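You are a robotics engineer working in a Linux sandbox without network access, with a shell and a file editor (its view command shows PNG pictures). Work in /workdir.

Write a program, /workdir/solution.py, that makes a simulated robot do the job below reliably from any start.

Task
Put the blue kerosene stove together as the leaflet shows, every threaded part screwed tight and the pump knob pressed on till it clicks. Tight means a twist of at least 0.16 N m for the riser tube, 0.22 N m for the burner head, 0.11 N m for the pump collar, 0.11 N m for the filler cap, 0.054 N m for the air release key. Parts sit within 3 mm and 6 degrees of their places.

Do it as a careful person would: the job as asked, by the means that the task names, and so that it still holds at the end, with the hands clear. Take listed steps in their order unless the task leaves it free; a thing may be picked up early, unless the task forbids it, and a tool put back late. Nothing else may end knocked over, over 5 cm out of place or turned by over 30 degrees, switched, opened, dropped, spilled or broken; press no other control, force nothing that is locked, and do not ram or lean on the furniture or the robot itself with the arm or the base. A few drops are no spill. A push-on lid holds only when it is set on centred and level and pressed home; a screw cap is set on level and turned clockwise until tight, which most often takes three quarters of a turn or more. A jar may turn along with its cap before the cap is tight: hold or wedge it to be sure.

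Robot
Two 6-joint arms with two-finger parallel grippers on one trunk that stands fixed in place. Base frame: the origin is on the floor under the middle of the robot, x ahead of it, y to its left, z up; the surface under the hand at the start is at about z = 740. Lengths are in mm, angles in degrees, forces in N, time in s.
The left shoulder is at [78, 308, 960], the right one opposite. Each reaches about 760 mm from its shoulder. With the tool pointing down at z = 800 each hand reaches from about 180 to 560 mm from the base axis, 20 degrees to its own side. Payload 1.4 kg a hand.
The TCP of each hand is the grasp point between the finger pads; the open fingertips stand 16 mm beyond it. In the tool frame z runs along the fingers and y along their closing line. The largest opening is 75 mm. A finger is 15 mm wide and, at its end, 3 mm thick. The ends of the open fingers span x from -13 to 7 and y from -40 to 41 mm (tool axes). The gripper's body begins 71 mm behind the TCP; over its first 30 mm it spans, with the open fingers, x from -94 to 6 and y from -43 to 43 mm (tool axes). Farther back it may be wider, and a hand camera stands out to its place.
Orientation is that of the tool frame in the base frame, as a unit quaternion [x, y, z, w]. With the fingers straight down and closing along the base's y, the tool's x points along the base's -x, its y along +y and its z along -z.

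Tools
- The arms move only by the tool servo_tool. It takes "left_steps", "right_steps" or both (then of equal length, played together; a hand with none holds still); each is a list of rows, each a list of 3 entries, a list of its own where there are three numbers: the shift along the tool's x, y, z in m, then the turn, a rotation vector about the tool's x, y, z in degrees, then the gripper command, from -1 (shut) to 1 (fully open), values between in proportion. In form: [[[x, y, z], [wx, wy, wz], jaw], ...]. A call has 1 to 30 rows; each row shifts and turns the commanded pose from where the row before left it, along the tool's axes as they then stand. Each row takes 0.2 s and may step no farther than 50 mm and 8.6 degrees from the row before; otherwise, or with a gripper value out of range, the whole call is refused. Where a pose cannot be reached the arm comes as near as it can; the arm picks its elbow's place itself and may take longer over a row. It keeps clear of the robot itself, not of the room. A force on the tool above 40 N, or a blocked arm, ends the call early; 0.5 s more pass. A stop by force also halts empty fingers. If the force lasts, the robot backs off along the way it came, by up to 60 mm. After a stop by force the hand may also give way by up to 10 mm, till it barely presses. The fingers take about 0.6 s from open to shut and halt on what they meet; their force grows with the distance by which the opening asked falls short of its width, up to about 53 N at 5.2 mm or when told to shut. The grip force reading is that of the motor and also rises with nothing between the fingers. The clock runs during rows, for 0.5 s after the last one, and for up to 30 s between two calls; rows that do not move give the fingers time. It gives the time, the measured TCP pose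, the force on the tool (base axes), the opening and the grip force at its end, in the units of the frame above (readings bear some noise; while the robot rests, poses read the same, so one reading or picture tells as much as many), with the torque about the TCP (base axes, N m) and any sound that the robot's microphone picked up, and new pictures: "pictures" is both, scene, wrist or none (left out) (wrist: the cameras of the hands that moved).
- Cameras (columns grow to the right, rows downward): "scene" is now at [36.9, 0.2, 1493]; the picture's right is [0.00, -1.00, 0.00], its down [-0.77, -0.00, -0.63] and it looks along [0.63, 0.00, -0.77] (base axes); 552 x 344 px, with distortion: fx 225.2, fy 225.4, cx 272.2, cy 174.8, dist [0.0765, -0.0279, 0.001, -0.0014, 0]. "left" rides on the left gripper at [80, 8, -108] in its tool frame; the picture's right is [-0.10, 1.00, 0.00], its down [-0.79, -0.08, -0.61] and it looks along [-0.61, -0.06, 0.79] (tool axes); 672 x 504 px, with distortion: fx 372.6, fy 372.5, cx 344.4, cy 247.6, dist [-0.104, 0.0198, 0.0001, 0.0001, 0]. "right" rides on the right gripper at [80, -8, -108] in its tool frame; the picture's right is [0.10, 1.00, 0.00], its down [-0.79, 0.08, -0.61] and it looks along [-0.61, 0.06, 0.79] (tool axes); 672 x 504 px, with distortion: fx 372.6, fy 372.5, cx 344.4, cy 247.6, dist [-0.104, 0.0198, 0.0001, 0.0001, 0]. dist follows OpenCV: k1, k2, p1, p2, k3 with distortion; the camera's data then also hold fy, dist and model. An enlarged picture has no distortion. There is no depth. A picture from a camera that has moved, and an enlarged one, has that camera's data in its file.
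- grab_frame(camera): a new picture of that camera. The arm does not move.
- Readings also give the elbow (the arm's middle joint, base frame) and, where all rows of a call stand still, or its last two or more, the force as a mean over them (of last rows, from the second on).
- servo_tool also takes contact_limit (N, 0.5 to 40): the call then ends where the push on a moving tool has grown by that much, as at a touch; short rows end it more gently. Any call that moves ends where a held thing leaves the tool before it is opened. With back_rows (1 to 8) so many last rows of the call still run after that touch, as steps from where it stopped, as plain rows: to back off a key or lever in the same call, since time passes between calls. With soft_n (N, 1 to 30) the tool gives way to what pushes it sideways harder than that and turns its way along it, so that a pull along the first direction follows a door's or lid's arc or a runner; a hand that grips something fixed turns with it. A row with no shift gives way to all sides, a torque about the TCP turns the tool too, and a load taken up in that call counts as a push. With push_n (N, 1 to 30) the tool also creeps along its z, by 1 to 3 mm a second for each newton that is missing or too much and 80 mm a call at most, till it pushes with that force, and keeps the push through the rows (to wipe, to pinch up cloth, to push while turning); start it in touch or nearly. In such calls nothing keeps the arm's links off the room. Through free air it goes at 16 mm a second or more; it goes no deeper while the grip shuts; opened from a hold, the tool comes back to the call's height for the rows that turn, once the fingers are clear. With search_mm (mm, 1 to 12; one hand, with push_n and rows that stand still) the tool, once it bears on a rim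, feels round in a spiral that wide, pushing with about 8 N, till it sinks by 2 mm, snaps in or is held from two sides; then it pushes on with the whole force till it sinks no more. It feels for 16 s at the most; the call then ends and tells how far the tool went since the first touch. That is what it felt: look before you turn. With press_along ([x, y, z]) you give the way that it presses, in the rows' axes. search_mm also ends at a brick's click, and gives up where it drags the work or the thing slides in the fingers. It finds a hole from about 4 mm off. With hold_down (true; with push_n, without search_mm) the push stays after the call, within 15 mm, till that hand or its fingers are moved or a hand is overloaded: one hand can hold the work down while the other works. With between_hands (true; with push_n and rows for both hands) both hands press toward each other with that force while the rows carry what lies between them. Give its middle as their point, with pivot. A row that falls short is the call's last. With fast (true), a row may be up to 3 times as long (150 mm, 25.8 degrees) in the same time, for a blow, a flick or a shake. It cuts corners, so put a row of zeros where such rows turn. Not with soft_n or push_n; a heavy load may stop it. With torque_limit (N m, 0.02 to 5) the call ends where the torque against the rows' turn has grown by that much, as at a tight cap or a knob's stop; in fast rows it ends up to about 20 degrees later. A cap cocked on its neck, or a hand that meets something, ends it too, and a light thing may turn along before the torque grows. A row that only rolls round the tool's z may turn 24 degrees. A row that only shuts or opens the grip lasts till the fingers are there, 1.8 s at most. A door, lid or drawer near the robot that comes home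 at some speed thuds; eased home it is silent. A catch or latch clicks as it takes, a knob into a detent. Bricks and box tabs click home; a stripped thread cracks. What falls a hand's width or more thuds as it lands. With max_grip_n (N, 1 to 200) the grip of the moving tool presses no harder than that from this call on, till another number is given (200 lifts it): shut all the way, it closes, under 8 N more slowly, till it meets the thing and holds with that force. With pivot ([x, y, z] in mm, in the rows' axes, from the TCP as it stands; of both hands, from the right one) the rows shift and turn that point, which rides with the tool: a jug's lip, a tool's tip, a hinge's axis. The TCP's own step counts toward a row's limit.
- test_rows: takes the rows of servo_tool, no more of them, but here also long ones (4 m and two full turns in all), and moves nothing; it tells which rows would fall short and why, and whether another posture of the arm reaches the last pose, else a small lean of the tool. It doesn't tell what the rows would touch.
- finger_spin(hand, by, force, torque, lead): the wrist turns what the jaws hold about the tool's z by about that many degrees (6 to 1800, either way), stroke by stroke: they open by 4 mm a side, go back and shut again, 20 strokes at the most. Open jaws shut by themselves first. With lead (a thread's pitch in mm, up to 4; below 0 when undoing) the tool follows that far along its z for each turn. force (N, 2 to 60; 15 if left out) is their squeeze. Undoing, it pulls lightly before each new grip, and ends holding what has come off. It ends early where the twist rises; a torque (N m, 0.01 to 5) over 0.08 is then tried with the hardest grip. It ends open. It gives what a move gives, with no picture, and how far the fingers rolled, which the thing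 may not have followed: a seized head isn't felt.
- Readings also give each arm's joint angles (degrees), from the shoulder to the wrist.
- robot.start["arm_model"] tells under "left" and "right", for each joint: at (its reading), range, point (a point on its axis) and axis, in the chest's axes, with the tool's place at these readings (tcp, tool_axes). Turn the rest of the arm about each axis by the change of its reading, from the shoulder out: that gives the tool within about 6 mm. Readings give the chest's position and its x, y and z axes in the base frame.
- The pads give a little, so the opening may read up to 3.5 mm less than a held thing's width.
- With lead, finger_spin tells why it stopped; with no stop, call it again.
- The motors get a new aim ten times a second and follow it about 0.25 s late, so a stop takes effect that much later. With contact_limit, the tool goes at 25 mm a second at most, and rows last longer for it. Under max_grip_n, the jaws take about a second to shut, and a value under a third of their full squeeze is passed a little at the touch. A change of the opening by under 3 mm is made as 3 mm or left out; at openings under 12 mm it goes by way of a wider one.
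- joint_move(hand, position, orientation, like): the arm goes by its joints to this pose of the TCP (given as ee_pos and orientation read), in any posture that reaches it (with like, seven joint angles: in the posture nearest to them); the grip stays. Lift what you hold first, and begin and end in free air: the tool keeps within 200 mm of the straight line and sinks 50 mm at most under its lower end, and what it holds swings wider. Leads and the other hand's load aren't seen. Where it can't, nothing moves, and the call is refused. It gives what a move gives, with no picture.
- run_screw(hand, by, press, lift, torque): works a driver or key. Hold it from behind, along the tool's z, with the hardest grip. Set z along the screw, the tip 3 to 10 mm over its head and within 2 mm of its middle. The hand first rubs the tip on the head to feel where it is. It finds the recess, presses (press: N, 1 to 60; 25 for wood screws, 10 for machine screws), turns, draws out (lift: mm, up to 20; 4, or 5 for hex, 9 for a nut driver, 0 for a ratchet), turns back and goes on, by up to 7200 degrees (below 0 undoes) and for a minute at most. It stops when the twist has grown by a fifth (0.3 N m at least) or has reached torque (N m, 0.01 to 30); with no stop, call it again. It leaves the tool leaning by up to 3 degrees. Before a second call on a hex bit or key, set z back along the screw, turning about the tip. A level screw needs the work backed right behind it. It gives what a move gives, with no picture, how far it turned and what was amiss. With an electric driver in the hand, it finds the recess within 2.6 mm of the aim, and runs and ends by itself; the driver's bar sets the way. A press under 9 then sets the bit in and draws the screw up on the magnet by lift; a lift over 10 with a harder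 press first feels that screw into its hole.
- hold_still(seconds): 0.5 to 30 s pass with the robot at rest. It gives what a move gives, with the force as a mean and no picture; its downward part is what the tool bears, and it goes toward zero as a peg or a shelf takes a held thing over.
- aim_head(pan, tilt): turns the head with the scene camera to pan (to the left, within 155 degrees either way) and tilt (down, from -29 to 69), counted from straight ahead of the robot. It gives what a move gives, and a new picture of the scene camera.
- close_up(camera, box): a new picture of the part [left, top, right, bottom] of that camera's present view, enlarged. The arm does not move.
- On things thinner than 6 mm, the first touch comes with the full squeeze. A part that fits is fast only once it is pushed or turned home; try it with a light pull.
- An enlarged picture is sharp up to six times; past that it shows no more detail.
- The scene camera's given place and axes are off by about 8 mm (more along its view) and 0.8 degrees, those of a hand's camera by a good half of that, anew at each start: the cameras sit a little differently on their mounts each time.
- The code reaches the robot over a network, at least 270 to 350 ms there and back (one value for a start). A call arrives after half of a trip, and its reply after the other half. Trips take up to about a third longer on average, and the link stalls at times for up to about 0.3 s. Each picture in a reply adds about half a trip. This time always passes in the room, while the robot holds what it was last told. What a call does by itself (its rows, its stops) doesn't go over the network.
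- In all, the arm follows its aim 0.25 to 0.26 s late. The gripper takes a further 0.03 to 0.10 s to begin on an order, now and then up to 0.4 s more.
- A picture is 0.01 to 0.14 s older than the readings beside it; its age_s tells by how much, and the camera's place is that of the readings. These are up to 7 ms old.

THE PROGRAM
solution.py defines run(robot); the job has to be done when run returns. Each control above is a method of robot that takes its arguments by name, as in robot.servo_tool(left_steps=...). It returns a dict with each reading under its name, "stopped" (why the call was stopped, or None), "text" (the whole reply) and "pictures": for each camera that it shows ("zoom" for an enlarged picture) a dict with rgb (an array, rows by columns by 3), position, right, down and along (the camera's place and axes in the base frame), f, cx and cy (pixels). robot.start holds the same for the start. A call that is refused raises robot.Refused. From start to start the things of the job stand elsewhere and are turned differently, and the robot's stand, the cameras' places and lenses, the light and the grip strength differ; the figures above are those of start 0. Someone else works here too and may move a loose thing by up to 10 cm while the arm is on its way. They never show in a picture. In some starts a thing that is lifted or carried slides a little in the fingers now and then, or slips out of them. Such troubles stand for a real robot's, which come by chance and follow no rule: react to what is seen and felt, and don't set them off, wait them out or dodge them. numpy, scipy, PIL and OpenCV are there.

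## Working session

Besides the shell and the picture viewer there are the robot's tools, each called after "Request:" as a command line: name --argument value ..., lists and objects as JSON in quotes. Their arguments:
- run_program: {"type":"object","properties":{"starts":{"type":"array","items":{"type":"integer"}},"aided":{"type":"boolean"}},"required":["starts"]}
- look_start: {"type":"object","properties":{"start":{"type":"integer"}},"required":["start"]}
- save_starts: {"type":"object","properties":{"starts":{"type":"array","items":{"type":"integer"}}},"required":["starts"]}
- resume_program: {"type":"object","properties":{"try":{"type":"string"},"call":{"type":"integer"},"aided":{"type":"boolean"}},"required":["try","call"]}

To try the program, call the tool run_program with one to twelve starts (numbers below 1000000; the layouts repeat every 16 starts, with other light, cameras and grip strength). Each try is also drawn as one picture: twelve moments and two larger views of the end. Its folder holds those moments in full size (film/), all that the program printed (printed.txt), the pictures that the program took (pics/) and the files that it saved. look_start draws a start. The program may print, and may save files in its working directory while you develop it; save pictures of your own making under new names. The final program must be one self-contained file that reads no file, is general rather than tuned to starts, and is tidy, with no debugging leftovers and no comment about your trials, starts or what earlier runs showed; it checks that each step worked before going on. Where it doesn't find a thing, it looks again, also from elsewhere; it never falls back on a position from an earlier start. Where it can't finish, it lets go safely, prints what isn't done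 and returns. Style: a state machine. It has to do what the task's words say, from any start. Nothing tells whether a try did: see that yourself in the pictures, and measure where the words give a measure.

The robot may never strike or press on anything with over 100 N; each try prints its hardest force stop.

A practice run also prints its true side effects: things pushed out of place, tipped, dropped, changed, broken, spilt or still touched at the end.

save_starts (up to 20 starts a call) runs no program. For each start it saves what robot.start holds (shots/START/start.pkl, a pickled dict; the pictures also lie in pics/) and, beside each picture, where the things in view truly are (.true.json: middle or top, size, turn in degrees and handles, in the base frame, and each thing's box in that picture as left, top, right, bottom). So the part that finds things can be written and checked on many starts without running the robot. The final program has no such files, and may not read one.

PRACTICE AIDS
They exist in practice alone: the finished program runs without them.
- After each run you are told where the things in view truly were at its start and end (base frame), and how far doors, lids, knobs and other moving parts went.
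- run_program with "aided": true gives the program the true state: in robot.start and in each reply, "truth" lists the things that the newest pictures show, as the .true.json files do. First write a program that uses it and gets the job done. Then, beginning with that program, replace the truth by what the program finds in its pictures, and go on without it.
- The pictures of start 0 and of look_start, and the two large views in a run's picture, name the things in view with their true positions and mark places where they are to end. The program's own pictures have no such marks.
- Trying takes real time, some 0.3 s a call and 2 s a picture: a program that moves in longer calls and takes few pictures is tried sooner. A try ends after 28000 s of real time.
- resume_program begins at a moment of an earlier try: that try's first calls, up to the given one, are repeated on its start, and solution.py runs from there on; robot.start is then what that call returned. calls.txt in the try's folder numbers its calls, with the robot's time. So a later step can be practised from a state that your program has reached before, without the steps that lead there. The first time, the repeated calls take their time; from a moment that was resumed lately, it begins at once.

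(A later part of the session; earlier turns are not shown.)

```bash
cd /workdir && cat src/i_plans.py
```

```text
from h_hand import *


# ---------------------------------------------------------------------------
# Choosing grasps, free spots and the tank's way
# ---------------------------------------------------------------------------

PITCHES = (0, 10, 20, 28, 35, 42, 47, 51)
TURNING_PITCHES = range(-36, 49, 12)
HOVER, EASY_REACH, FAR_REACH = 18.0, 455.0, 560.0
NO_POSTS = np.zeros((0, 4))


class Grasp:
    """A way to hold a thing: local is the tool's pose in the thing's frame, grip the upright part's in the tool's."""

    def __init__(self, hand, thing, hold, width, pitch, room=26):
        self.hand, self.thing, self.width, self.pitch = hand, thing, width, pitch
        self.local, self.rest = hold @ pose(rotation=tool_axes(0, pitch)) @ pose(-PINCH), thing.kind.rest
        self.grip = inverse(self.local) @ self.rest
        self.carrier, self.origin = thing.carrier, thing.local
        self.jaw = min(width + room, OPEN)
        self.back = 38.0 if thing.kind is LEG else max(50.0, thing.kind.height - hold[2, 3] + 32)

    @property
    def tool(self):
        return self.thing.frame @ self.local

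    def before(self, distance):
        return self.tool @ pose(-distance * UP)

    @property
    def lifted(self):
        return shifted(self.tool, (37 if self.carrier.kind is RACK else 42) * UP) if self.carrier else self.before(self.back)


def grasps(hand, thing, pitches=PITCHES, without=None, slack=1):
    """The ways in which the hand can take the thing from where it rests, the most natural first.

    A leg shows best, and swings least, when it is held across its arm.
    """
    posts, found = hand.bench.posts([thing, without]), []
    posts = posts[posts[:, 2] > thing.place[2] + 0.5]
    for (hold, width), pitch in product(thing.kind.holds, pitches):
        for room in (26, 12):
            grasp = Grasp(hand, thing, hold, width, pitch, room)
            stops = (grasp.tool, grasp.before(grasp.back / 2), grasp.before(grasp.back), grasp.lifted)
            if not all(hand.reaches(tool, slack) for tool in stops):
                break
            gap = min(hand.gap(tool, hand.outline(grasp.jaw), posts) for tool in stops)
            if gap > 3:
                cost = abs(pitch) + 0.15 * abs(hand.joints_for(grasp.tool)[5]) + 3 * (max(14 - gap, 0) + 26 - room)
                cost += 20 * sum(norm(twist_between(miss, grasp.tool)) < 35 for miss in thing.misses)
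                found.append((cost + 60 * (thing.kind is LEG and width < 10), grasp))
                break
    return [grasp for _, grasp in sorted(found, key=lambda pair: pair[0])]


def nearest_first(hands, point):
    return sorted(hands, key=lambda hand: norm(point - hand.base))


class Seat:
    """A part's place in the tank's frame.

    The part meets its mate entry above there and is free of everything at clear; from drop it falls home by itself.
    It goes in best when tipped by tip, set down short by run_up with the force landing, and shoved with about push.
    A peg goes into its mate, others go over theirs.
    A threaded part takes about turns degrees, with a squeeze at which the fingers slip once it is tight.
    """

    def __init__(self, kind, local, entry, tip, run_up, peg=False, turns=0, squeeze=0.0, clear=0.0, drop=4.5,
                 landing=2.5, push=2.5):
        self.kind, self.local, self.entry, self.tip, self.run_up, self.peg = kind, local, entry, tip, run_up, peg
        self.turns, self.squeeze, self.threaded = turns, squeeze, turns > 0
        self.clear, self.drop, self.landing, self.push = max(clear, entry), drop, landing, push
        self.yaws = (0,) if kind is LEG else range(0, 360, 90 if kind is RING else 15)
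        self.pitches = (0,) if self.threaded else PITCHES if kind in (LEG, RING, PLUNGER) else PITCHES[:2]


def placings(hand, frame, yaws, grip, width, heights, without, slack=1):
    """Poses of a held part at frame, turned by one of yaws, that the hand can bring it to from heights above."""
    posts, outline, found = hand.bench.posts(without), hand.outline(width + 10), []
    for yaw in yaws:
        goal = frame @ flat_pose((0, 0, 0), yaw)
        tools = [shifted(goal, height * UP) @ inverse(grip) for height in heights]
        if all(hand.reaches(tool, slack) for tool in tools):
            gap = hand.gap(tools[0], outline, posts)
            if gap > -1:
                found.append((goal, hand.joints_for(tools[0])[5], gap))
    return found


def stroke_range(options, room):
    """Of the placings of a threaded part that leave this much room, the longest run of neighbouring rolls."""
    runs = []
    for option in sorted((option for option in options if option[2] > room), key=lambda option: option[1]):
        if not runs or option[1] - runs[-1][-1][1] > 24:
            runs.append([])
        runs[-1].append(option)
    return max(runs, key=len, default=[])


def seatings(hand, part, seat, grip, width, slack=1):
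    """Poses in which the hand can bring a part to its seat with slack degrees left in its joints, the best first."""
    frame = hand.bench.tank.frame @ seat.local
    options = placings(hand, frame, seat.yaws, grip, width, (0 if seat.threaded else 4, seat.entry - 3), [part], slack)
    across = np.cross(UP, toward(heading(hand.base - frame[:3, 3])))

    def hovers(goal):
        tools = [nudged(goal, np.r_[0, 0, seat.clear + HOVER, tip * across]) @ inverse(grip) for tip in (0, seat.tip)]
        return any(hand.reaches(tool, slack) for tool in tools)
    if seat.threaded:
        run = [goal for goal, _, _ in stroke_range(options, 3 + min(slack, 1))]
        return run if len(run) > max(part.kind.period, 75) / 15 and hovers(run[len(run) // 2]) else []
    options.sort(key=lambda option: 0.1 * abs(option[1]) - min(option[2], 12))
    return [goal for goal, _, gap in options if hovers(goal) and (gap > 4 + min(slack, 2) or seat.kind is not LEG)]


def is_firm(grasp):
    """The key can be carried by the ends of its wing, but not turned so."""
    return grasp.thing.kind is not KEY or grasp.width < 10


def is_handy(hand, part, without=None):
    """Whether the part stands upright where the hand can take it firmly from straight above."""
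    return not part.kind.angle and any(map(is_firm, grasps(hand, part, (0,), without)))


def grasp_for_seat(hands, part, seat, slacks=(4, 1)):
    """A grasp in which a hand can take an upright part straight to its seat, or None."""
    for hand, slack in product(nearest_first(hands, part.place), slacks) if part.kind is seat.kind else ():
        useless = set()
        for grasp in filter(is_firm, grasps(hand, part, seat.pitches, slack=min(slack, 1))):
            sort = (grasp.pitch, round(yaw_of(grasp.local)) if part.kind is LEG else 0)
            if sort not in useless and seatings(hand, part, seat, grasp.grip, grasp.width, slack):
                return grasp
            useless.add(sort)


def free_spots(taker, part, keep_off=NO_POSTS, reach=EASY_REACH):
    """Places on the table where the taker could pick the part up, the best first."""
    posts, found = np.vstack([taker.bench.posts([part]), keep_off]), []
    size = min(part.kind.reach, 40) if part.kind.angle else part.kind.radius
    right, left = taker.bench.sides
    for x, y in product(range(245, 600, 15), range(-600, 600, 15)):
        spot = vec(x, y, TABLE)
        distance = norm((spot - taker.base)[:2])
        on_table = x - size > 225 and right + 50 < y - size and y + size < left - 50
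        if on_table and 250 < distance < reach and gap_between(np.r_[spot, 0][None], TRUNK) > 150:
            gap = gap_between(np.r_[spot, size][None], posts)
            if gap > 30:
                found.append((0.1 * norm(spot - part.place) - min(gap, 75) + 0.5 * max(distance - EASY_REACH, 0), spot))
    return [spot for _, spot in sorted(found, key=lambda pair: pair[0])]


def landings(grasp, spot, attitude):
    """The poses in which the part can be set down at a spot, in this attitude but at any yaw; the best first.

    A part that lies is best laid across the arm's way, where the hand can lean toward either of its ends.
    """
    hand, outward = grasp.hand, unit((spot - grasp.hand.base) * (1, 1, 0))
    options = placings(hand, pose(spot), range(0, 360, 20), grasp.grip @ inverse(attitude), grasp.width + 10, (0, 40),
                       [grasp.thing])
    axis = attitude[:3, 2] / max(norm(attitude[:2, 2]), 0.25)
    options.sort(key=lambda option: abs(option[1]) + 300 * (outward @ option[0][:3, :3] @ axis) ** 2)
    posts = hand.bench.posts([grasp.thing])

    def has_room(frame):
        footprint = posts_at(grasp.thing.kind.upright, frame)
        footprint[:, 2] = TABLE
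        return footprint[:, 0].min() > 228 and gap_between(footprint, posts) > 18
    return [goal @ attitude for goal, _, gap in options if gap > 6 and has_room(goal @ attitude)]


def turnings(hand, part, without=None):
    """The grasps of a toppled part, each with an attitude from which it falls into a more upright way of resting."""
    kind, options = part.kind, []
    halfway = [way.angle for way in kind.upright.ways if 0 < way.angle < kind.angle]
    steady = 17 if halfway and kind.angle > 120 else max(17, kind.angle - 73)
    for grasp in grasps(hand, part, TURNING_PITCHES, without) if kind.angle and kind.upright not in LONG_KINDS else ():
        for pitch in range(-48, 61, 6):
            attitude = kind.upright.grounded(tool_axes(0, pitch) @ grasp.grip[:3, :3])
            tool = shifted(attitude, TABLE * UP) @ inverse(grasp.grip)
            lean = lean_of(attitude)
            costs = [angle + abs(lean - angle) for angle in halfway if -10 < lean - angle < 0.3 * (kind.angle - angle)]
            costs += [lean] * (lean < steady)
            if costs and hand.gap(tool, hand.outline(OPEN), NO_POSTS) > 7:
                options.append((min(costs) + 0.1 * (abs(grasp.pitch) + abs(pitch)), grasp, attitude))
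    return options


def turning_plan(hands, part, keep_off):
    """A grasp and a pose on the table that bring a toppled part nearer to standing upright, or None."""
    options = sorted((option for hand in hands for option in turnings(hand, part)), key=lambda option: option[0])
    spots = {hand: free_spots(hand, part, keep_off)[:40:5] for hand in hands if options}
    for _, grasp, attitude in options[:12]:
        for spot in spots[grasp.hand]:
            for goal in landings(grasp, spot, attitude)[:1]:
                return grasp, goal


def relays(hands, part, spots):
    """Grasps, each with a pose on the table, that bring the part as it rests to one of the spots."""
    for hand, pitch in product(nearest_first(hands, part.place), PITCHES):
        within = [spot for spot in spots if 240 + 3 * pitch < norm((spot - hand.base)[:2]) < 465 + 4.2 * pitch]
        for spot, grasp in product(within[:24:3], grasps(hand, part, (pitch,))[:2] if within else ()):
            for goal in landings(grasp, spot, grasp.rest)[:2 if part.kind.angle else 1]:
                yield grasp, goal


def relay_plan(hands, part, taker, keep_off):
    """A relay after which the taker can pick the part up from above or turn it over; failing that, a step on the way."""
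    tried = []
    for grasp, goal in islice(relays(hands, part, free_spots(taker, part, keep_off)), 16 if part.kind.angle else None):
        landed = Thing(part.kind, goal @ inverse(part.kind.rest))
        if turnings(taker, landed, part) if part.kind.angle else is_handy(taker, landed, part):
            return grasp, goal
        tried.append((grasp, goal))
    if tried and part.kind.angle:
        return tried[0]
    for grasp, goal in relays(hands, part, [] if grasps(taker, part) else free_spots(taker, part, keep_off, FAR_REACH)):
        if grasps(taker, Thing(part.kind, goal @ inverse(part.kind.rest)), without=part):
            return grasp, goal


def swing(grasp, pitch):
    """The grips that a long part, taken where it lay, goes through as the hand swings round it to this pitch."""
    angle = pitch - heading(-grasp.grip[[2, 0], 2])
    turned = nudged(grasp.grip, vec(0, 0, 0, 0, angle, 0), PINCH)
    slide = PINCH - apply(turned, grasp.thing.kind.upright.holds[-1][0][:3, 3])
    return [nudged(grasp.grip, part * np.r_[slide, 0, angle, 0], PINCH) for part in np.linspace(0, 1, int(abs(angle) / 5) + 2)]


def raising(grasp, seat):
    """For a long part that lies, taken by its head: a pose to stand it in, and the swing to a grip fit for its seat."""
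    hand, part = grasp.hand, grasp.thing
    by_head = norm(apply(grasp.grip, seat.kind.holds[-1][0][:3, 3]) - PINCH) < 6
    swings = (swing(grasp, pitch) for pitch in PITCHES if by_head)
    for grips in islice((grips for grips in swings if seatings(hand, part, seat, grips[-1], grasp.width)), 2):
        for spot in free_spots(hand, Thing(seat.kind, part.frame))[:120:6]:
            for goal in landings(grasp, spot, np.eye(4)):
                if all(hand.reaches(goal @ inverse(grip), 2) for grip in grips):
                    return grasp, goal, grips


def raising_plan(hands, part, seat):
    ways = (grasp for hand in nearest_first(hands, part.place) for grasp in grasps(hand, part, TURNING_PITCHES))
    return next(filter(None, (raising(grasp, seat) for grasp in ways)), None)


def laying_plan(hands, part, seat):
    """For a long part that cannot be raised from where it lies: a grasp, and a pose on the table from which it can."""
    for hand in nearest_first(hands, part.place):
        ways = grasps(hand, part, TURNING_PITCHES)[:12:3]
        trials = [Grasp(hand, part, *hold, pitch) for hold in part.kind.holds[:2] for pitch in (-24, 24) if ways]
        good = [trial for trial in trials if raising(trial, seat)]
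        for grasp, spot in product(ways, free_spots(hand, part)[:120:8]):
            for goal in landings(grasp, spot, grasp.rest):
                landed = Thing(part.kind, goal @ inverse(part.kind.rest))
                if any(np.allclose(way.local, trial.local) for trial in good for way in grasps(hand, landed, [trial.pitch], part, 5)):
                    return grasp, goal


def strokes(hand, part, way, length, hooks):
    """Tool poses for strokes of the shut fingers along way, one for each hook (fingertip, axes) that is free and in reach."""
    posts, outline = hand.bench.posts([part]), hand.outline(0)
    for tip, axes in hooks:
        above = part.place[2] + part.kind.height + 20 - tip[2]
        stroke = [pose(tip + shift, axes) @ pose(-15.5 * UP) for shift in (above * UP, 0, length / 2 * way, length * way)]
        if all(hand.reaches(tool) for tool in stroke) and all(hand.gap(tool, outline, posts) > -3 for tool in stroke):
            yield stroke


def rake_plan(hand, part):
    """A stroke that draws a far part nearer, from behind it or on its top; or None."""
    outward, top = unit((part.place - hand.base) * (1, 1, 0)), part.place + max(part.kind.height - 10, 4) * UP
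    ways = product(np.arange(part.kind.radius + 12, -5, -2), (40, 50, 56, 62, 66, 69), (0, 90, -90))
    hooks = ((top + beyond * outward, tool_axes(heading(outward), pitch, roll)) for beyond, pitch, roll in ways)
    return next(strokes(hand, part, -outward, 90, hooks), None)


def nudge_plan(hand, part):
    """A stroke that pushes a hemmed-in part out toward the open table, or None."""
    posts, footprint = hand.bench.posts([part]), part.posts
    posts, footprint[:, 2] = posts[posts[:, 2] > part.place[2] + 0.5], part.place[2]

    def room(way, distance):
        return gap_between(footprint + np.r_[distance * way, 0], posts)
    ways = [way for way in map(toward, range(0, 360, 20))
            if part.place[0] + 100 * way[0] > 240 and min(room(way, distance) for distance in (10, 25, 40)) > -3]
    leanings = [tool_axes(yaw, pitch, roll) for pitch in (0, 20, 35) for yaw in range(0, 360, 30) for roll in (0, 90, -90)]
    for way in sorted(ways, key=lambda way: -room(way, 55)):
        tip = part.place + 5 * UP - (max(footprint[:, 3] - (footprint[:, :3] - part.place) @ way) + 11) * way
        for stroke in strokes(hand, part, way, 60, ((tip, axes) for axes in leanings)):
            return stroke


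WORK_PLACES = [(322, 40, -90), (324, 28, -90), (324, 50, -90), (326, 38, -98), (332, 16, -96), (347, 18, -80)]
BASE_POSTS = TANK.posts[:4]


def drawback(place, hand, seat):
    """What speaks against a work place: that the hand could not bring a leg to this seat there, or only just."""
    bench, tank, cost = hand.bench, hand.bench.tank, 8 * WORK_PLACES.index(place)
    bench.tank = Thing(TANK, standing(place))
    for slack, penalty in ((5, 100), (1, 200)):
        cost += penalty * (not any(grasp_for_seat([hand], part, seat, [slack]) for part in bench.load_of(bench.rack)))
    bench.tank = tank
    return cost


class Haul:
    """A way for the tank to a work place, bowed to the side by bow."""

    def __init__(self, start, place, bow):
        self.start, self.place, self.bow = start @ pose(TANK.middle), place, bow
        self.twist = twist_between(self.start, standing(place) @ pose(TANK.middle))
        self.length = norm(self.twist[:3]) + abs(bow) + 2 * abs(self.twist[5])
        self.frames = [self.at(part) for part in np.linspace(0, 1, 9)]
        self.swept = np.vstack([np.c_[apply(frame, BASE_POSTS[:, :3]), BASE_POSTS[:, 3]] for frame in self.frames])
        self.grips, self.righting, self.widths = {}, {}, {}

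    def at(self, part):
        aside = vec(0, self.bow * math.sin(math.pi * part), 0)
        return shifted(nudged(self.start, self.twist * part), aside) @ pose(-TANK.middle)

    def gap_to(self, thing):
        return gap_between(np.c_[self.swept[:, :2], np.full(len(self.swept), TABLE), self.swept[:, 3]], thing.posts)

    def choose_grip(self, hand, holds, pitches, posts, righting):
        """The most upright grip that the hand can keep all the way; righting, it ends upright."""
        outline = hand.outline(45)
        for pitch in pitches:
            for hold in holds:
                local = hold @ pose(rotation=tool_axes(0, pitch)) @ pose(-PINCH)
                self.grips[hand], self.righting[hand] = local, pitch * righting
                tools = [self.tool(hand, local, part) for part in np.linspace(0, 1, 9)]
                tools.append(tools[0] @ pose(-45 * UP))
                if all(hand.reaches(tool, 2) and hand.gap(tool, outline, posts) > 16 for tool in tools):
                    return True
        return False

    def tool(self, hand, grip, part):
        return self.at(part) @ grip @ nudged(np.eye(4), vec(0, 0, 0, 0, part * self.righting[hand], 0), PINCH)


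def haul_plan(bench, left, right, drawbacks):
    """The way to a work place that disturbs the least, with the loose parts that stand in it, or None.

    The left hand holds a leg's socket, a little askew if the rack is too near; the right one holds the pump's barrel.
    """
    posts = np.vstack([TRUNK] + [thing.posts for thing in (bench.rack, *bench.load_of(bench.rack))])
    options = []
    for place, cost in drawbacks.items():
        for bow in (0, 18, 36, -18, -36, -70, -105):
            haul = Haul(bench.tank.frame, place, bow)
            room = haul.gap_to(bench.rack)
            in_way = [part for part in bench.loose if haul.gap_to(part) < 20]
            bother = cost + 30 * len(in_way) + 0.1 * abs(bow) + 3 * max(32 - room, 0)
            options += [(bother + 12 * skew, haul, in_way, skew) for skew in (0, 8, 16) if room > 12]
    natural = heading(apply(bench.tank.frame, BARREL) - right.base) - yaw_of(bench.tank.frame)
    barrel = [flat_pose(BARREL - 7 * UP, natural + yaw) for yaw in (0, -15, 15)]
    for _, haul, in_way, skew in sorted(options, key=lambda option: option[0]):
        socket = [SOCKETS[1] @ flat_pose(-12 * UP, 270 + skew)]
        if (haul.choose_grip(left, socket, (0, 15, 25, 35, 45, 55), posts, True)
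                and haul.choose_grip(right, barrel, (35, 45, 55, 60, 65, 69), posts, False)):
            haul.widths = {left: 16.7 + 0.15 * skew, right: 22}
            return haul, in_way
```

```bash
cd /workdir && cat src/j_skills.py src/g_bench.py
```

```text
from i_plans import *


# ---------------------------------------------------------------------------
# Taking, putting down and hauling
# ---------------------------------------------------------------------------

def sight_rack(bench, view):
    return bench.sight(bench.rack, [view], 6) or bench.find_rack([view]) and bench.sight(bench.rack, [view])


def sight_before_grasp(grasp):
    """Go before the part and look at it; False if it is so unlike what was thought that the grasp must be chosen anew."""
    hand, part, planned = grasp.hand, grasp.thing, grasp.tool
    bench, kind = hand.bench, part.kind
    hand.travel(grasp.before(grasp.back), grasp.jaw)
    view = hand.look()
    if part.carrier is bench.rack:
        found = sight_rack(bench, view)
    else:
        bench.tell_apart(view, part)
        found = part in bench.refresh(view, part)
        if found and part.kind.period and part.kind.upright in (RING, KEY, PLUNGER):
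            part.set(aligned(view, part, bench.bodies([part])))
        found = bench.sight(part, [view], least=0.5 if found else 0.85)
    if not found:
        if part.carrier is None:
            part.lose()
        raise Trouble(f'the {part.kind.name} is not where it was')
    change = twist_between(planned, grasp.tool)
    DEV.say('before', hand.side, part.kind.name, grasp.pitch, hand.joints[5], change)  # dev
    return part.kind is kind and norm(change[:3]) < 20 and norm(change[3:]) < 15 and hand.reaches(grasp.tool, -2)


def has_hold(hand, width):
    return max(width - 4.5, 2) < hand.width < width + 2.5


def check_hold(hand, width):
    if not has_hold(hand, width):
        raise Trouble(f'the fingers stand at {hand.width} mm instead of {width}')


def raise_grip(hand, grasp):
    """Grip a little higher; fingertips that reach down to the ring's plate hold it less firmly than its lug alone."""
    higher = apply(hand.frame, PINCH) + 2.5 * UP
    hand.let_go(grasp.jaw)
    hand.point_wrist(hand.fine_joints(PINCH, higher))
    hand.shut()
    DEV.say('raised', hand.width, apply(hand.frame, PINCH) - higher)  # dev


def take(grasp, error=np.eye(4), lift=True):
    """Close in on a part and grip it; error carries the grasp from where it is believed to where it is tried."""
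    hand, part, goal = grasp.hand, grasp.thing, error @ grasp.tool
    rise = grasp.lifted[:3, 3] - grasp.tool[:3, 3]
    hand.follow(hand.line(goal @ pose((14 - grasp.back) * UP), 8))
    sunk = TABLE - apply(goal, hand.outline(grasp.jaw)[:, :3])[:, 2].min()
    hand.place_at(shifted(goal, (sunk + 4.5) * (sunk > -2) * UP), PINCH, 2.0, 10)
    if sunk > -2:
        hand.press(hand.line(shifted(goal, max(sunk - 0.5, 0) * UP), 2.5), 0)
    hand.shut()
    DEV.say('shut', hand.width, hand.miss(goal, PINCH), DEV.truth(part.kind.name, apply(inverse(hand.bench.tank.frame), part.place)[:2]))  # dev
    for _ in range(2):
        if part.kind is RING and hand.width > grasp.width + 1:
            raise_grip(hand, grasp)
    if not has_hold(hand, grasp.width):
        part.misses.append(goal)
        part.doubt()
        raise Trouble(f'the fingers have missed the {part.kind.name}')
    slip = twist_between(pose(PINCH), inverse(hand.frame) @ goal @ pose(PINCH)) * vec(1, 0, 1, 0, 1, 0)
    part.kind, part.local, part.carrier, part.fallen = part.kind.upright, nudged(grasp.grip, slip, PINCH), hand, False
    if lift:
        hand.go(shifted(hand.frame, rise), step=12)
        check_hold(hand, grasp.width)
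        DEV.hook('taken', grasp)  # dev


def lower_onto(hand, frame):
    """Bring the held part to this pose on the table, and press it down lightly."""
    above, near, below = (shifted(frame, height * UP) @ inverse(hand.held.local) for height in (35, 8, -2))
    hand.travel(above)
    hand.press(hand.line(near, 12) + hand.line(below, 4, start=near), 1.0)
    DEV.say('lowered', hand.held.place - frame[:3, 3])  # dev
    if hand.held.place[2] > frame[2, 3] + 45:
        raise Trouble(f'the {hand.held.kind.name} does not get down to the table')


def put_down(grasp, frame):
    hand, part = grasp.hand, grasp.thing
    lower_onto(hand, frame)
    part.lay(part.frame)
    hand.let_go(grasp.width + 20)
    hand.withdraw(grasp.back - 5)
    DEV.say('put', part.kind.name, round(lean_of(frame)), part.place, DEV.truth(part.kind.name, apply(inverse(hand.bench.tank.frame), part.place)[:2]))  # dev


def set_aside(grasp):
    """Put a held part down wherever there is room; it is to be looked at again."""
    for spot in free_spots(grasp.hand, grasp.thing)[:60:3]:
        for goal in landings(grasp, spot, grasp.rest)[:1]:
            put_down(grasp, goal)
            grasp.thing.fallen = True
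            return
    raise Trouble(f'there is no room for the {grasp.thing.kind.name}')


def stand_up(grasp, frame, grips):
    """Stand a long part on the table, and swing the hand up over it while the fingers hold it only loosely."""
    hand, part = grasp.hand, grasp.thing
    lower_onto(hand, frame)
    hand.shut(max_grip_n=4)
    hand.bear([hand.joints_for(frame @ inverse(grip)) for grip in grips], -1.5 * UP, PINCH)
    hand.shut(max_grip_n=200)
    check_hold(hand, grasp.width)
    part.local = shifted(grips[-1], (inverse(hand.frame) @ frame - grips[-1])[2, 3] * UP)
    grasp.grip, grasp.rest = part.local, np.eye(4)
    DEV.say('stood', twist_between(grips[-1], inverse(hand.frame) @ frame), DEV.truth(part.kind.name, apply(inverse(hand.bench.tank.frame), part.place)[:2]))  # dev
    hand.go(shifted(hand.frame, 25 * UP), step=12)


def rake(hand, stroke):
    hand.travel(stroke[0], 0)
    hand.go(stroke[1], step=6)
    hand.follow(hand.line(stroke[-1], 6, start=stroke[1]))
    hand.go(shifted(hand.frame, 40 * UP), 30)


def play_together(orders_of, jaw=None):
    counts = np.max([hand.row_counts(orders) for hand, orders in orders_of.items()], 0)
    return play_rows({hand: hand.rows(orders, jaw, counts) for hand, orders in orders_of.items()})


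def grip_tank(bench, haul):
    list(haul.grips)[1].park()
    for hand, local in haul.grips.items():
        hand.travel(bench.tank.frame @ local @ pose(-45 * UP), 45)
        tank = hand.locate_tank([hand.look()])
        if norm(bench.tank.place - haul.at(0)[:3, 3]) > 15:
            raise Trouble('the tank is not where it was')
        hand.place_at(tank @ local, PINCH, 2.5, 12)
    play_together({hand: [hand.order] * 2 for hand in haul.grips}, 0)
    DEV.say('tank grips', [hand.width for hand in haul.grips])  # dev
    for hand, width in haul.widths.items():
        check_hold(hand, width)


def drag_tank(bench, haul):
    """Slide the tank along its way with both hands, each pulling as hard as it must to keep up.

    The right hand, high up on the drum, lifts as it pulls, so that the tank does not tip.
    """
    grips = {hand: inverse(haul.at(0)) @ hand.frame for hand in haul.grips}
    forces = {hand: vec(0, 0, 1 if hand.sign > 0 else 5) for hand in grips}

    def tool(hand, part):
        return shifted(haul.tool(hand, grips[hand], part), 2 * UP)
    done = 0.0
    for step in range(24):
        misses = {hand: hand.miss(tool(hand, done), PINCH) for hand in grips}
        worst = max(norm(miss) for miss in misses.values())
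        if min(hand.width for hand in grips) < 8 or done == 1 and (worst < 8 or step > 16):
            break
        ahead = min(1, done + np.clip(60 - 2 * worst, 0, min(48, 12 + 12 * step)) / haul.length)
        orders = {}
        for hand, force in forces.items():
            force += 0.7 * hand.force_for(misses[hand])
            force[:2] *= min(1, (8 if hand.sign > 0 else 12) / (norm(force[:2]) + 1e-9))
            force[2] = np.clip(force[2], -2 if hand.sign > 0 else 0.8 * norm(force[:2]), 14)
            path = [hand.joints_for(tool(hand, part)) for part in np.linspace(done, ahead, 5)[1:]]
            orders[hand] = [joints + hand.sag + hand.load_for(joints, force) for joints in path]
        going = play_together(orders)
        DEV.say('drag', float(ahead), list(forces.values()), list(misses.values()), DEV.truth('tank'))  # dev
        if not going:
            break
        done = ahead
    play_together({hand: np.linspace(hand.order, hand.joints_for(shifted(hand.frame, -2 * UP)) + hand.sag, 5)[1:]
                   for hand in grips})
    held = [hand.frame @ inverse(haul.tool(hand, grip, done)) @ haul.at(done) for hand, grip in grips.items() if hand.width > 8]
    bench.tank.loosen(10, 4, held[0] if held else None)


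def release_tank(left, right):
    play_together({hand: [hand.joints + hand.sag] * 3 for hand in (left, right)}, 50)
    left.withdraw(60)
    left.park()
    right.withdraw(60)
from f_belief import *


# ---------------------------------------------------------------------------
# The things on the table
# ---------------------------------------------------------------------------

FIRM_KINDS = (RISER, CUP, HEAD, FILLER_CAP, COLLAR)
HEAD_AIMS = ((0, 56), (-25, 50), (25, 50), (0, 66), (0, 42))
TRUNK = np.array([(0, y, 1500, 148) for y in (-50, 0, 50)], float)
TILES = [vec(x, y, TABLE + 20) for y in (-290, 340) for x in (380, 650)]


class Trouble(Exception):
    """A step did not work out."""


def zoomed(robot, camera, lens, at, magnify):
    half = vec(lens.width, lens.height) / magnify / 2
    middle = np.clip(lens.project(at), half, vec(lens.width, lens.height) - half)
    box = [int(round(edge)) for edge in np.r_[middle - half, middle + half]]
    return View(robot.close_up(camera=camera, box=box)['pictures']['zoom'], lens.table_tone)


def table_sides(view):
    """How far the table's top reaches to the right and to the left, by its colour."""
    across = np.arange(-640, 641, 8)
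    points = [[(x, y, TABLE) for x in range(380, 760, 12)] for y in across]
    bare = sample(view.likeness[WOOD], view.project(points)).mean(1) > 0.25
    return max(across[~bare & (across < -450)], default=-640), min(across[~bare & (across > 450)], default=640)


class Tank(Thing):
    """The tank's place (x, y, yaw) is among the unknowns of the belief."""

    def __init__(self, belief, frame):
        super().__init__(TANK, frame)
        self.belief = belief
        self.loosen(15, 4, frame)

    def loosen(self, shift, turning, frame=None):
        frame = self.frame if frame is None else frame
        self.unknowns = self.belief.add([*frame[:2, 3], yaw_of(frame)], [shift, shift, turning])

    @property
    def frame(self):
        return standing(self.belief.values[self.unknowns])


class Bench:
    """The things on the table, as far as they are known."""

    def __init__(self, robot):
        self.robot, self.belief = robot, Belief()
        self.tank = self.rack = None
        self.parts = [Thing(kind, np.eye(4), known=False) for kind in LOOSE_KINDS]
        self.scene_error, self.sides = np.zeros(3), None

    @property
    def things(self):
        return [thing for thing in (self.tank, self.rack, *self.parts) if thing and thing.known]

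    @property
    def loose(self):
        return [part for part in self.parts if part.known and part.carrier is None]

    @property
    def missing(self):
        return [part for part in self.parts if not part.known]

    def load_of(self, carrier):
        return [part for part in self.parts if part.carrier is carrier]

    def posts(self, without=()):
        return np.vstack([TRUNK] + [thing.posts for thing in self.things if thing not in without])

    def bodies(self, without=()):
        return [(thing.kind.shapes, thing.frame) for thing in self.things if thing not in without]

    def overview(self, aim):
        view = View(self.robot.aim_head(pan=aim[0], tilt=aim[1])['pictures']['scene'])
        view.frame = shifted(view.told, -self.scene_error)
        DEV.view(view, self)  # dev
        return view

    def tile(self, wide, middle, across=720):
        magnify = wide.width * norm(middle - wide.eye) / (wide.focal[0] * across)
        view = zoomed(self.robot, 'scene', wide, middle, min(magnify, 6))
        view.frame = shifted(view.told, -self.scene_error)
        DEV.view(view, self)  # dev
        return view

    def find_tank(self, wide):
        for match in Search(wide, []).candidates([TANK])[:1]:
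            view = self.tile(wide, match.middle, 520)
            fit = fit_body([view], TANK.shapes, match.frame, [10, 10, 0.1, 0.01, 0.01, 4], 18, TABLE)
            if match.quality > 0.3 and fit.support > 0.45:
                self.tank = Tank(self.belief, fit.frame)
        return bool(self.tank)

    def find_rack(self, views):
        """Look for the rack with what stands in it."""
        rack, load = self.rack, self.load_of(self.rack) if self.rack else []
        kind = loaded_rack([part.local for part in load if part.kind is LEG] if rack else RACK_LEGS)
        searches = [Search(view, view.gripper + self.bodies([rack, *load, *self.loose])) for view in views]
        matches = ranked(match for search in searches for match in search.candidates([kind], rack and rack.place, 220))
        if not matches or matches[0].quality < GOOD_MATCH:
            return False
        if not rack:
            self.rack = Thing(RACK, matches[0].frame)
            self.parts += [Thing(LEG, local, self.rack) for local in RACK_LEGS] + [Thing(PLUNGER, RACK_PLUNGER, self.rack)]
        self.rack.set(matches[0].frame)
        return True

    def survey(self, aim, parts):
        """Search the whole table for these parts with the head's camera, and for the tank and the rack if need be."""
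        wide = self.overview(aim)
        self.sides = self.sides or table_sides(wide)
        if self.tank or self.find_tank(wide):
            views = [self.tile(wide, middle) for middle in TILES]
            if not self.rack:
                self.find_rack(views)
            self.discover(views, parts)

    def discover(self, views, parts):
        """Search views from one place for these parts, wherever they may be."""
        searches = [Search(view, view.gripper + self.bodies(self.loose), any(part.fallen for part in parts)) for view in views]
        self.adopt([(part, distinct(match for search in searches for match in search.candidates(part.ways)))
                    for part in parts], views[0].eye)

    def adopt(self, offers, eye):
        """Give the parts the best of the matches on offer; returns those that have got one."""
        others = [(part.middle, part.kind.radius) for part in self.loose if part not in dict(offers)]
        chosen = share_out(offers, eye, others)[1]
        DEV.say('adopt', [(p.kind.name[-6:], m[0].kind.angle if m else 0, round(float(m[0].quality), 2) if m else 0, round(norm(chosen[p].place - p.place)) if p in chosen else None) for p, m in offers])  # dev
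        for part, match in chosen.items():
            part.set(match.frame, match.kind)
        return list(chosen)

    def realign(self, before):
        """Carry the head camera's findings along with the tank, which it had seen at before."""
        error = before[:3, 3] - self.tank.place
        self.scene_error += error
        for thing in (self.rack, *self.loose):
            thing.set(shifted(thing.frame, -error))

    def refresh(self, view, wanted=None):
        """Bring the places of the loose parts in a hand's view up to date; returns those that it shows."""
        on_tank = bool(wanted) and (wanted.fallen or wanted.place[2] > TABLE + 1)
        search, offers = Search(view, view.gripper + self.bodies(self.loose), on_tank), []
        for part in self.loose:
            shows = search.shows(part) and norm(part.place - view.eye) < 480
            if shows or part is wanted:
                matches = [search.closest(part.kind, part.place, 22, yaw_of(part.frame))]
                if matches[0].quality < 0.75:
                    matches += [Match(match.kind, match.frame, match.quality - 0.05)
                                for match in search.candidates(part.ways, part.place)]
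                offers.append((part, distinct(matches)))
        return self.adopt(offers, view.eye)

    def tell_apart(self, view, part):
        """The filler cap and the pump collar look alike from afar; swap the two if this is the other one."""
        twin = next((other for other in self.load_of(None) if {other.kind, part.kind} == {FILLER_CAP, COLLAR}), None)
        if twin:
            search = Search(view, view.gripper + self.bodies(self.loose), part.place[2] > TABLE + 1)
            collar, cap = (search.closest(kind, part.place, 8).quality for kind in (COLLAR, FILLER_CAP))
            DEV.say('twins', part.kind.name, collar, cap)  # dev
            if max(collar, cap) > GOOD_MATCH and (collar < cap - 0.2 if part.kind is COLLAR else collar > cap - 0.03):
                part.kind, twin.kind = twin.kind, part.kind

    def recognise(self, view, part):
        """Tell from close by in which way a part that has fallen rests."""
        search, others = Search(view, view.gripper + self.bodies(self.loose), True), self.bodies([part])
        matches = [search.closest(way, part.place, 0.6 * way.reach) for way in part.ways]
        if part.kind.upright is PLUNGER:
            matches[-1].set(aligned(view, matches[-1], others))
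        else:
            matches += [search.closest(match.kind, match.place, 6, yaw_of(match.frame) + 180)
                        for match in matches if match.kind.period == 360]
        fits = {match: fit_body([view], match.kind.shapes, match.frame, [3, 3, 1, 2, 2, 5], 3, TABLE, others)
                for match in matches if match.quality > ranked(matches)[0].quality - 0.25}
        best = max(fits, key=lambda match: match.quality + 0.0012 * fits[match].evidence + 0.01 * (not match.kind.angle))
        DEV.say('recognise', part.kind.name, best.kind.angle, [(m.kind.angle, round(yaw_of(m.frame)), m.quality, f.clarity, round(f.evidence)) for m, f in fits.items()], DEV.truth(part.kind.name, apply(inverse(self.tank.frame), part.place)[:2]))  # dev
        part.set(standing([*best.place[:2], yaw_of(fits[best].frame)], part.place[2]), best.kind)

    def sight(self, thing, views, shift=4.0, turning=5.0, least=0.5):
        """Fit a thing that stands still in views from one place, and learn from it about the arm."""
        view, middle, floor = views[0], pose(thing.kind.middle), thing.place[2]
        frozen, camera = view.frame, view.place
        load = [part for part in self.load_of(thing) if part.kind in ((LEG,) if thing is self.rack else FIRM_KINDS)]
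        shapes = thing.kind.shapes + [Moved(shape, part.local) for part in load for shape in part.kind.shapes]
        unknowns = thing.unknowns if thing is self.tank else self.belief.add(
            [*thing.place[:2], yaw_of(thing.frame)], [50, 50, 20 if thing.kind.period else 0.01])

        def predict(values):
            return frozen @ inverse(camera(values)) @ standing(values[unknowns], floor) @ middle
        index = np.r_[view.unknowns, unknowns]
        guess = predict(self.belief.values)
        if thing is self.tank:
            doubt = self.belief.doubt(predict, index)
            reach = max(2.5 * math.sqrt(np.trace(doubt[:3, :3])), 5)
        else:
            doubt = self.belief.doubt(predict, view.unknowns)
            doubt += np.diag(vec(shift, shift, 0, 0, 0, turning * bool(thing.kind.period)) ** 2)
            reach = 1.5 * shift
        others = self.bodies([thing, *load])
        fit = fit_body(views, shapes, guess @ inverse(middle), 4 * doubt, reach, TABLE, others, guess[:3, 3])
        if fit.support < 0.8 and thing in (self.tank, self.rack):
            bolder = fit_body(views, shapes, guess @ inverse(middle), 36 * doubt, 3 * reach, TABLE, others, guess[:3, 3])
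            fit = bolder if bolder.support > fit.support + 0.1 else fit
        DEV.say('sight', thing.kind.name, round(reach, 1), twist_between(guess, fit.frame @ middle), round(fit.support, 2), fit.count)  # dev
        if fit.support > least:
            self.belief.observe(predict, index, fit.frame @ middle, fit.information)
            if thing is not self.tank:
                thing.set(standing(self.belief.values[unknowns], floor))
            return fit

    def sight_tank(self, views):
        """Fit the tank, searching the first view for it if it is not where it was."""
        fit = self.sight(self.tank, views)
        if not fit:
            matches = Search(views[0], views[0].gripper).candidates([TANK], self.tank.place, 300)
            if matches and matches[0].quality > 0.45:
                self.tank.loosen(10, 4, matches[0].frame)
                fit = self.sight(self.tank, views)
        return fit
```

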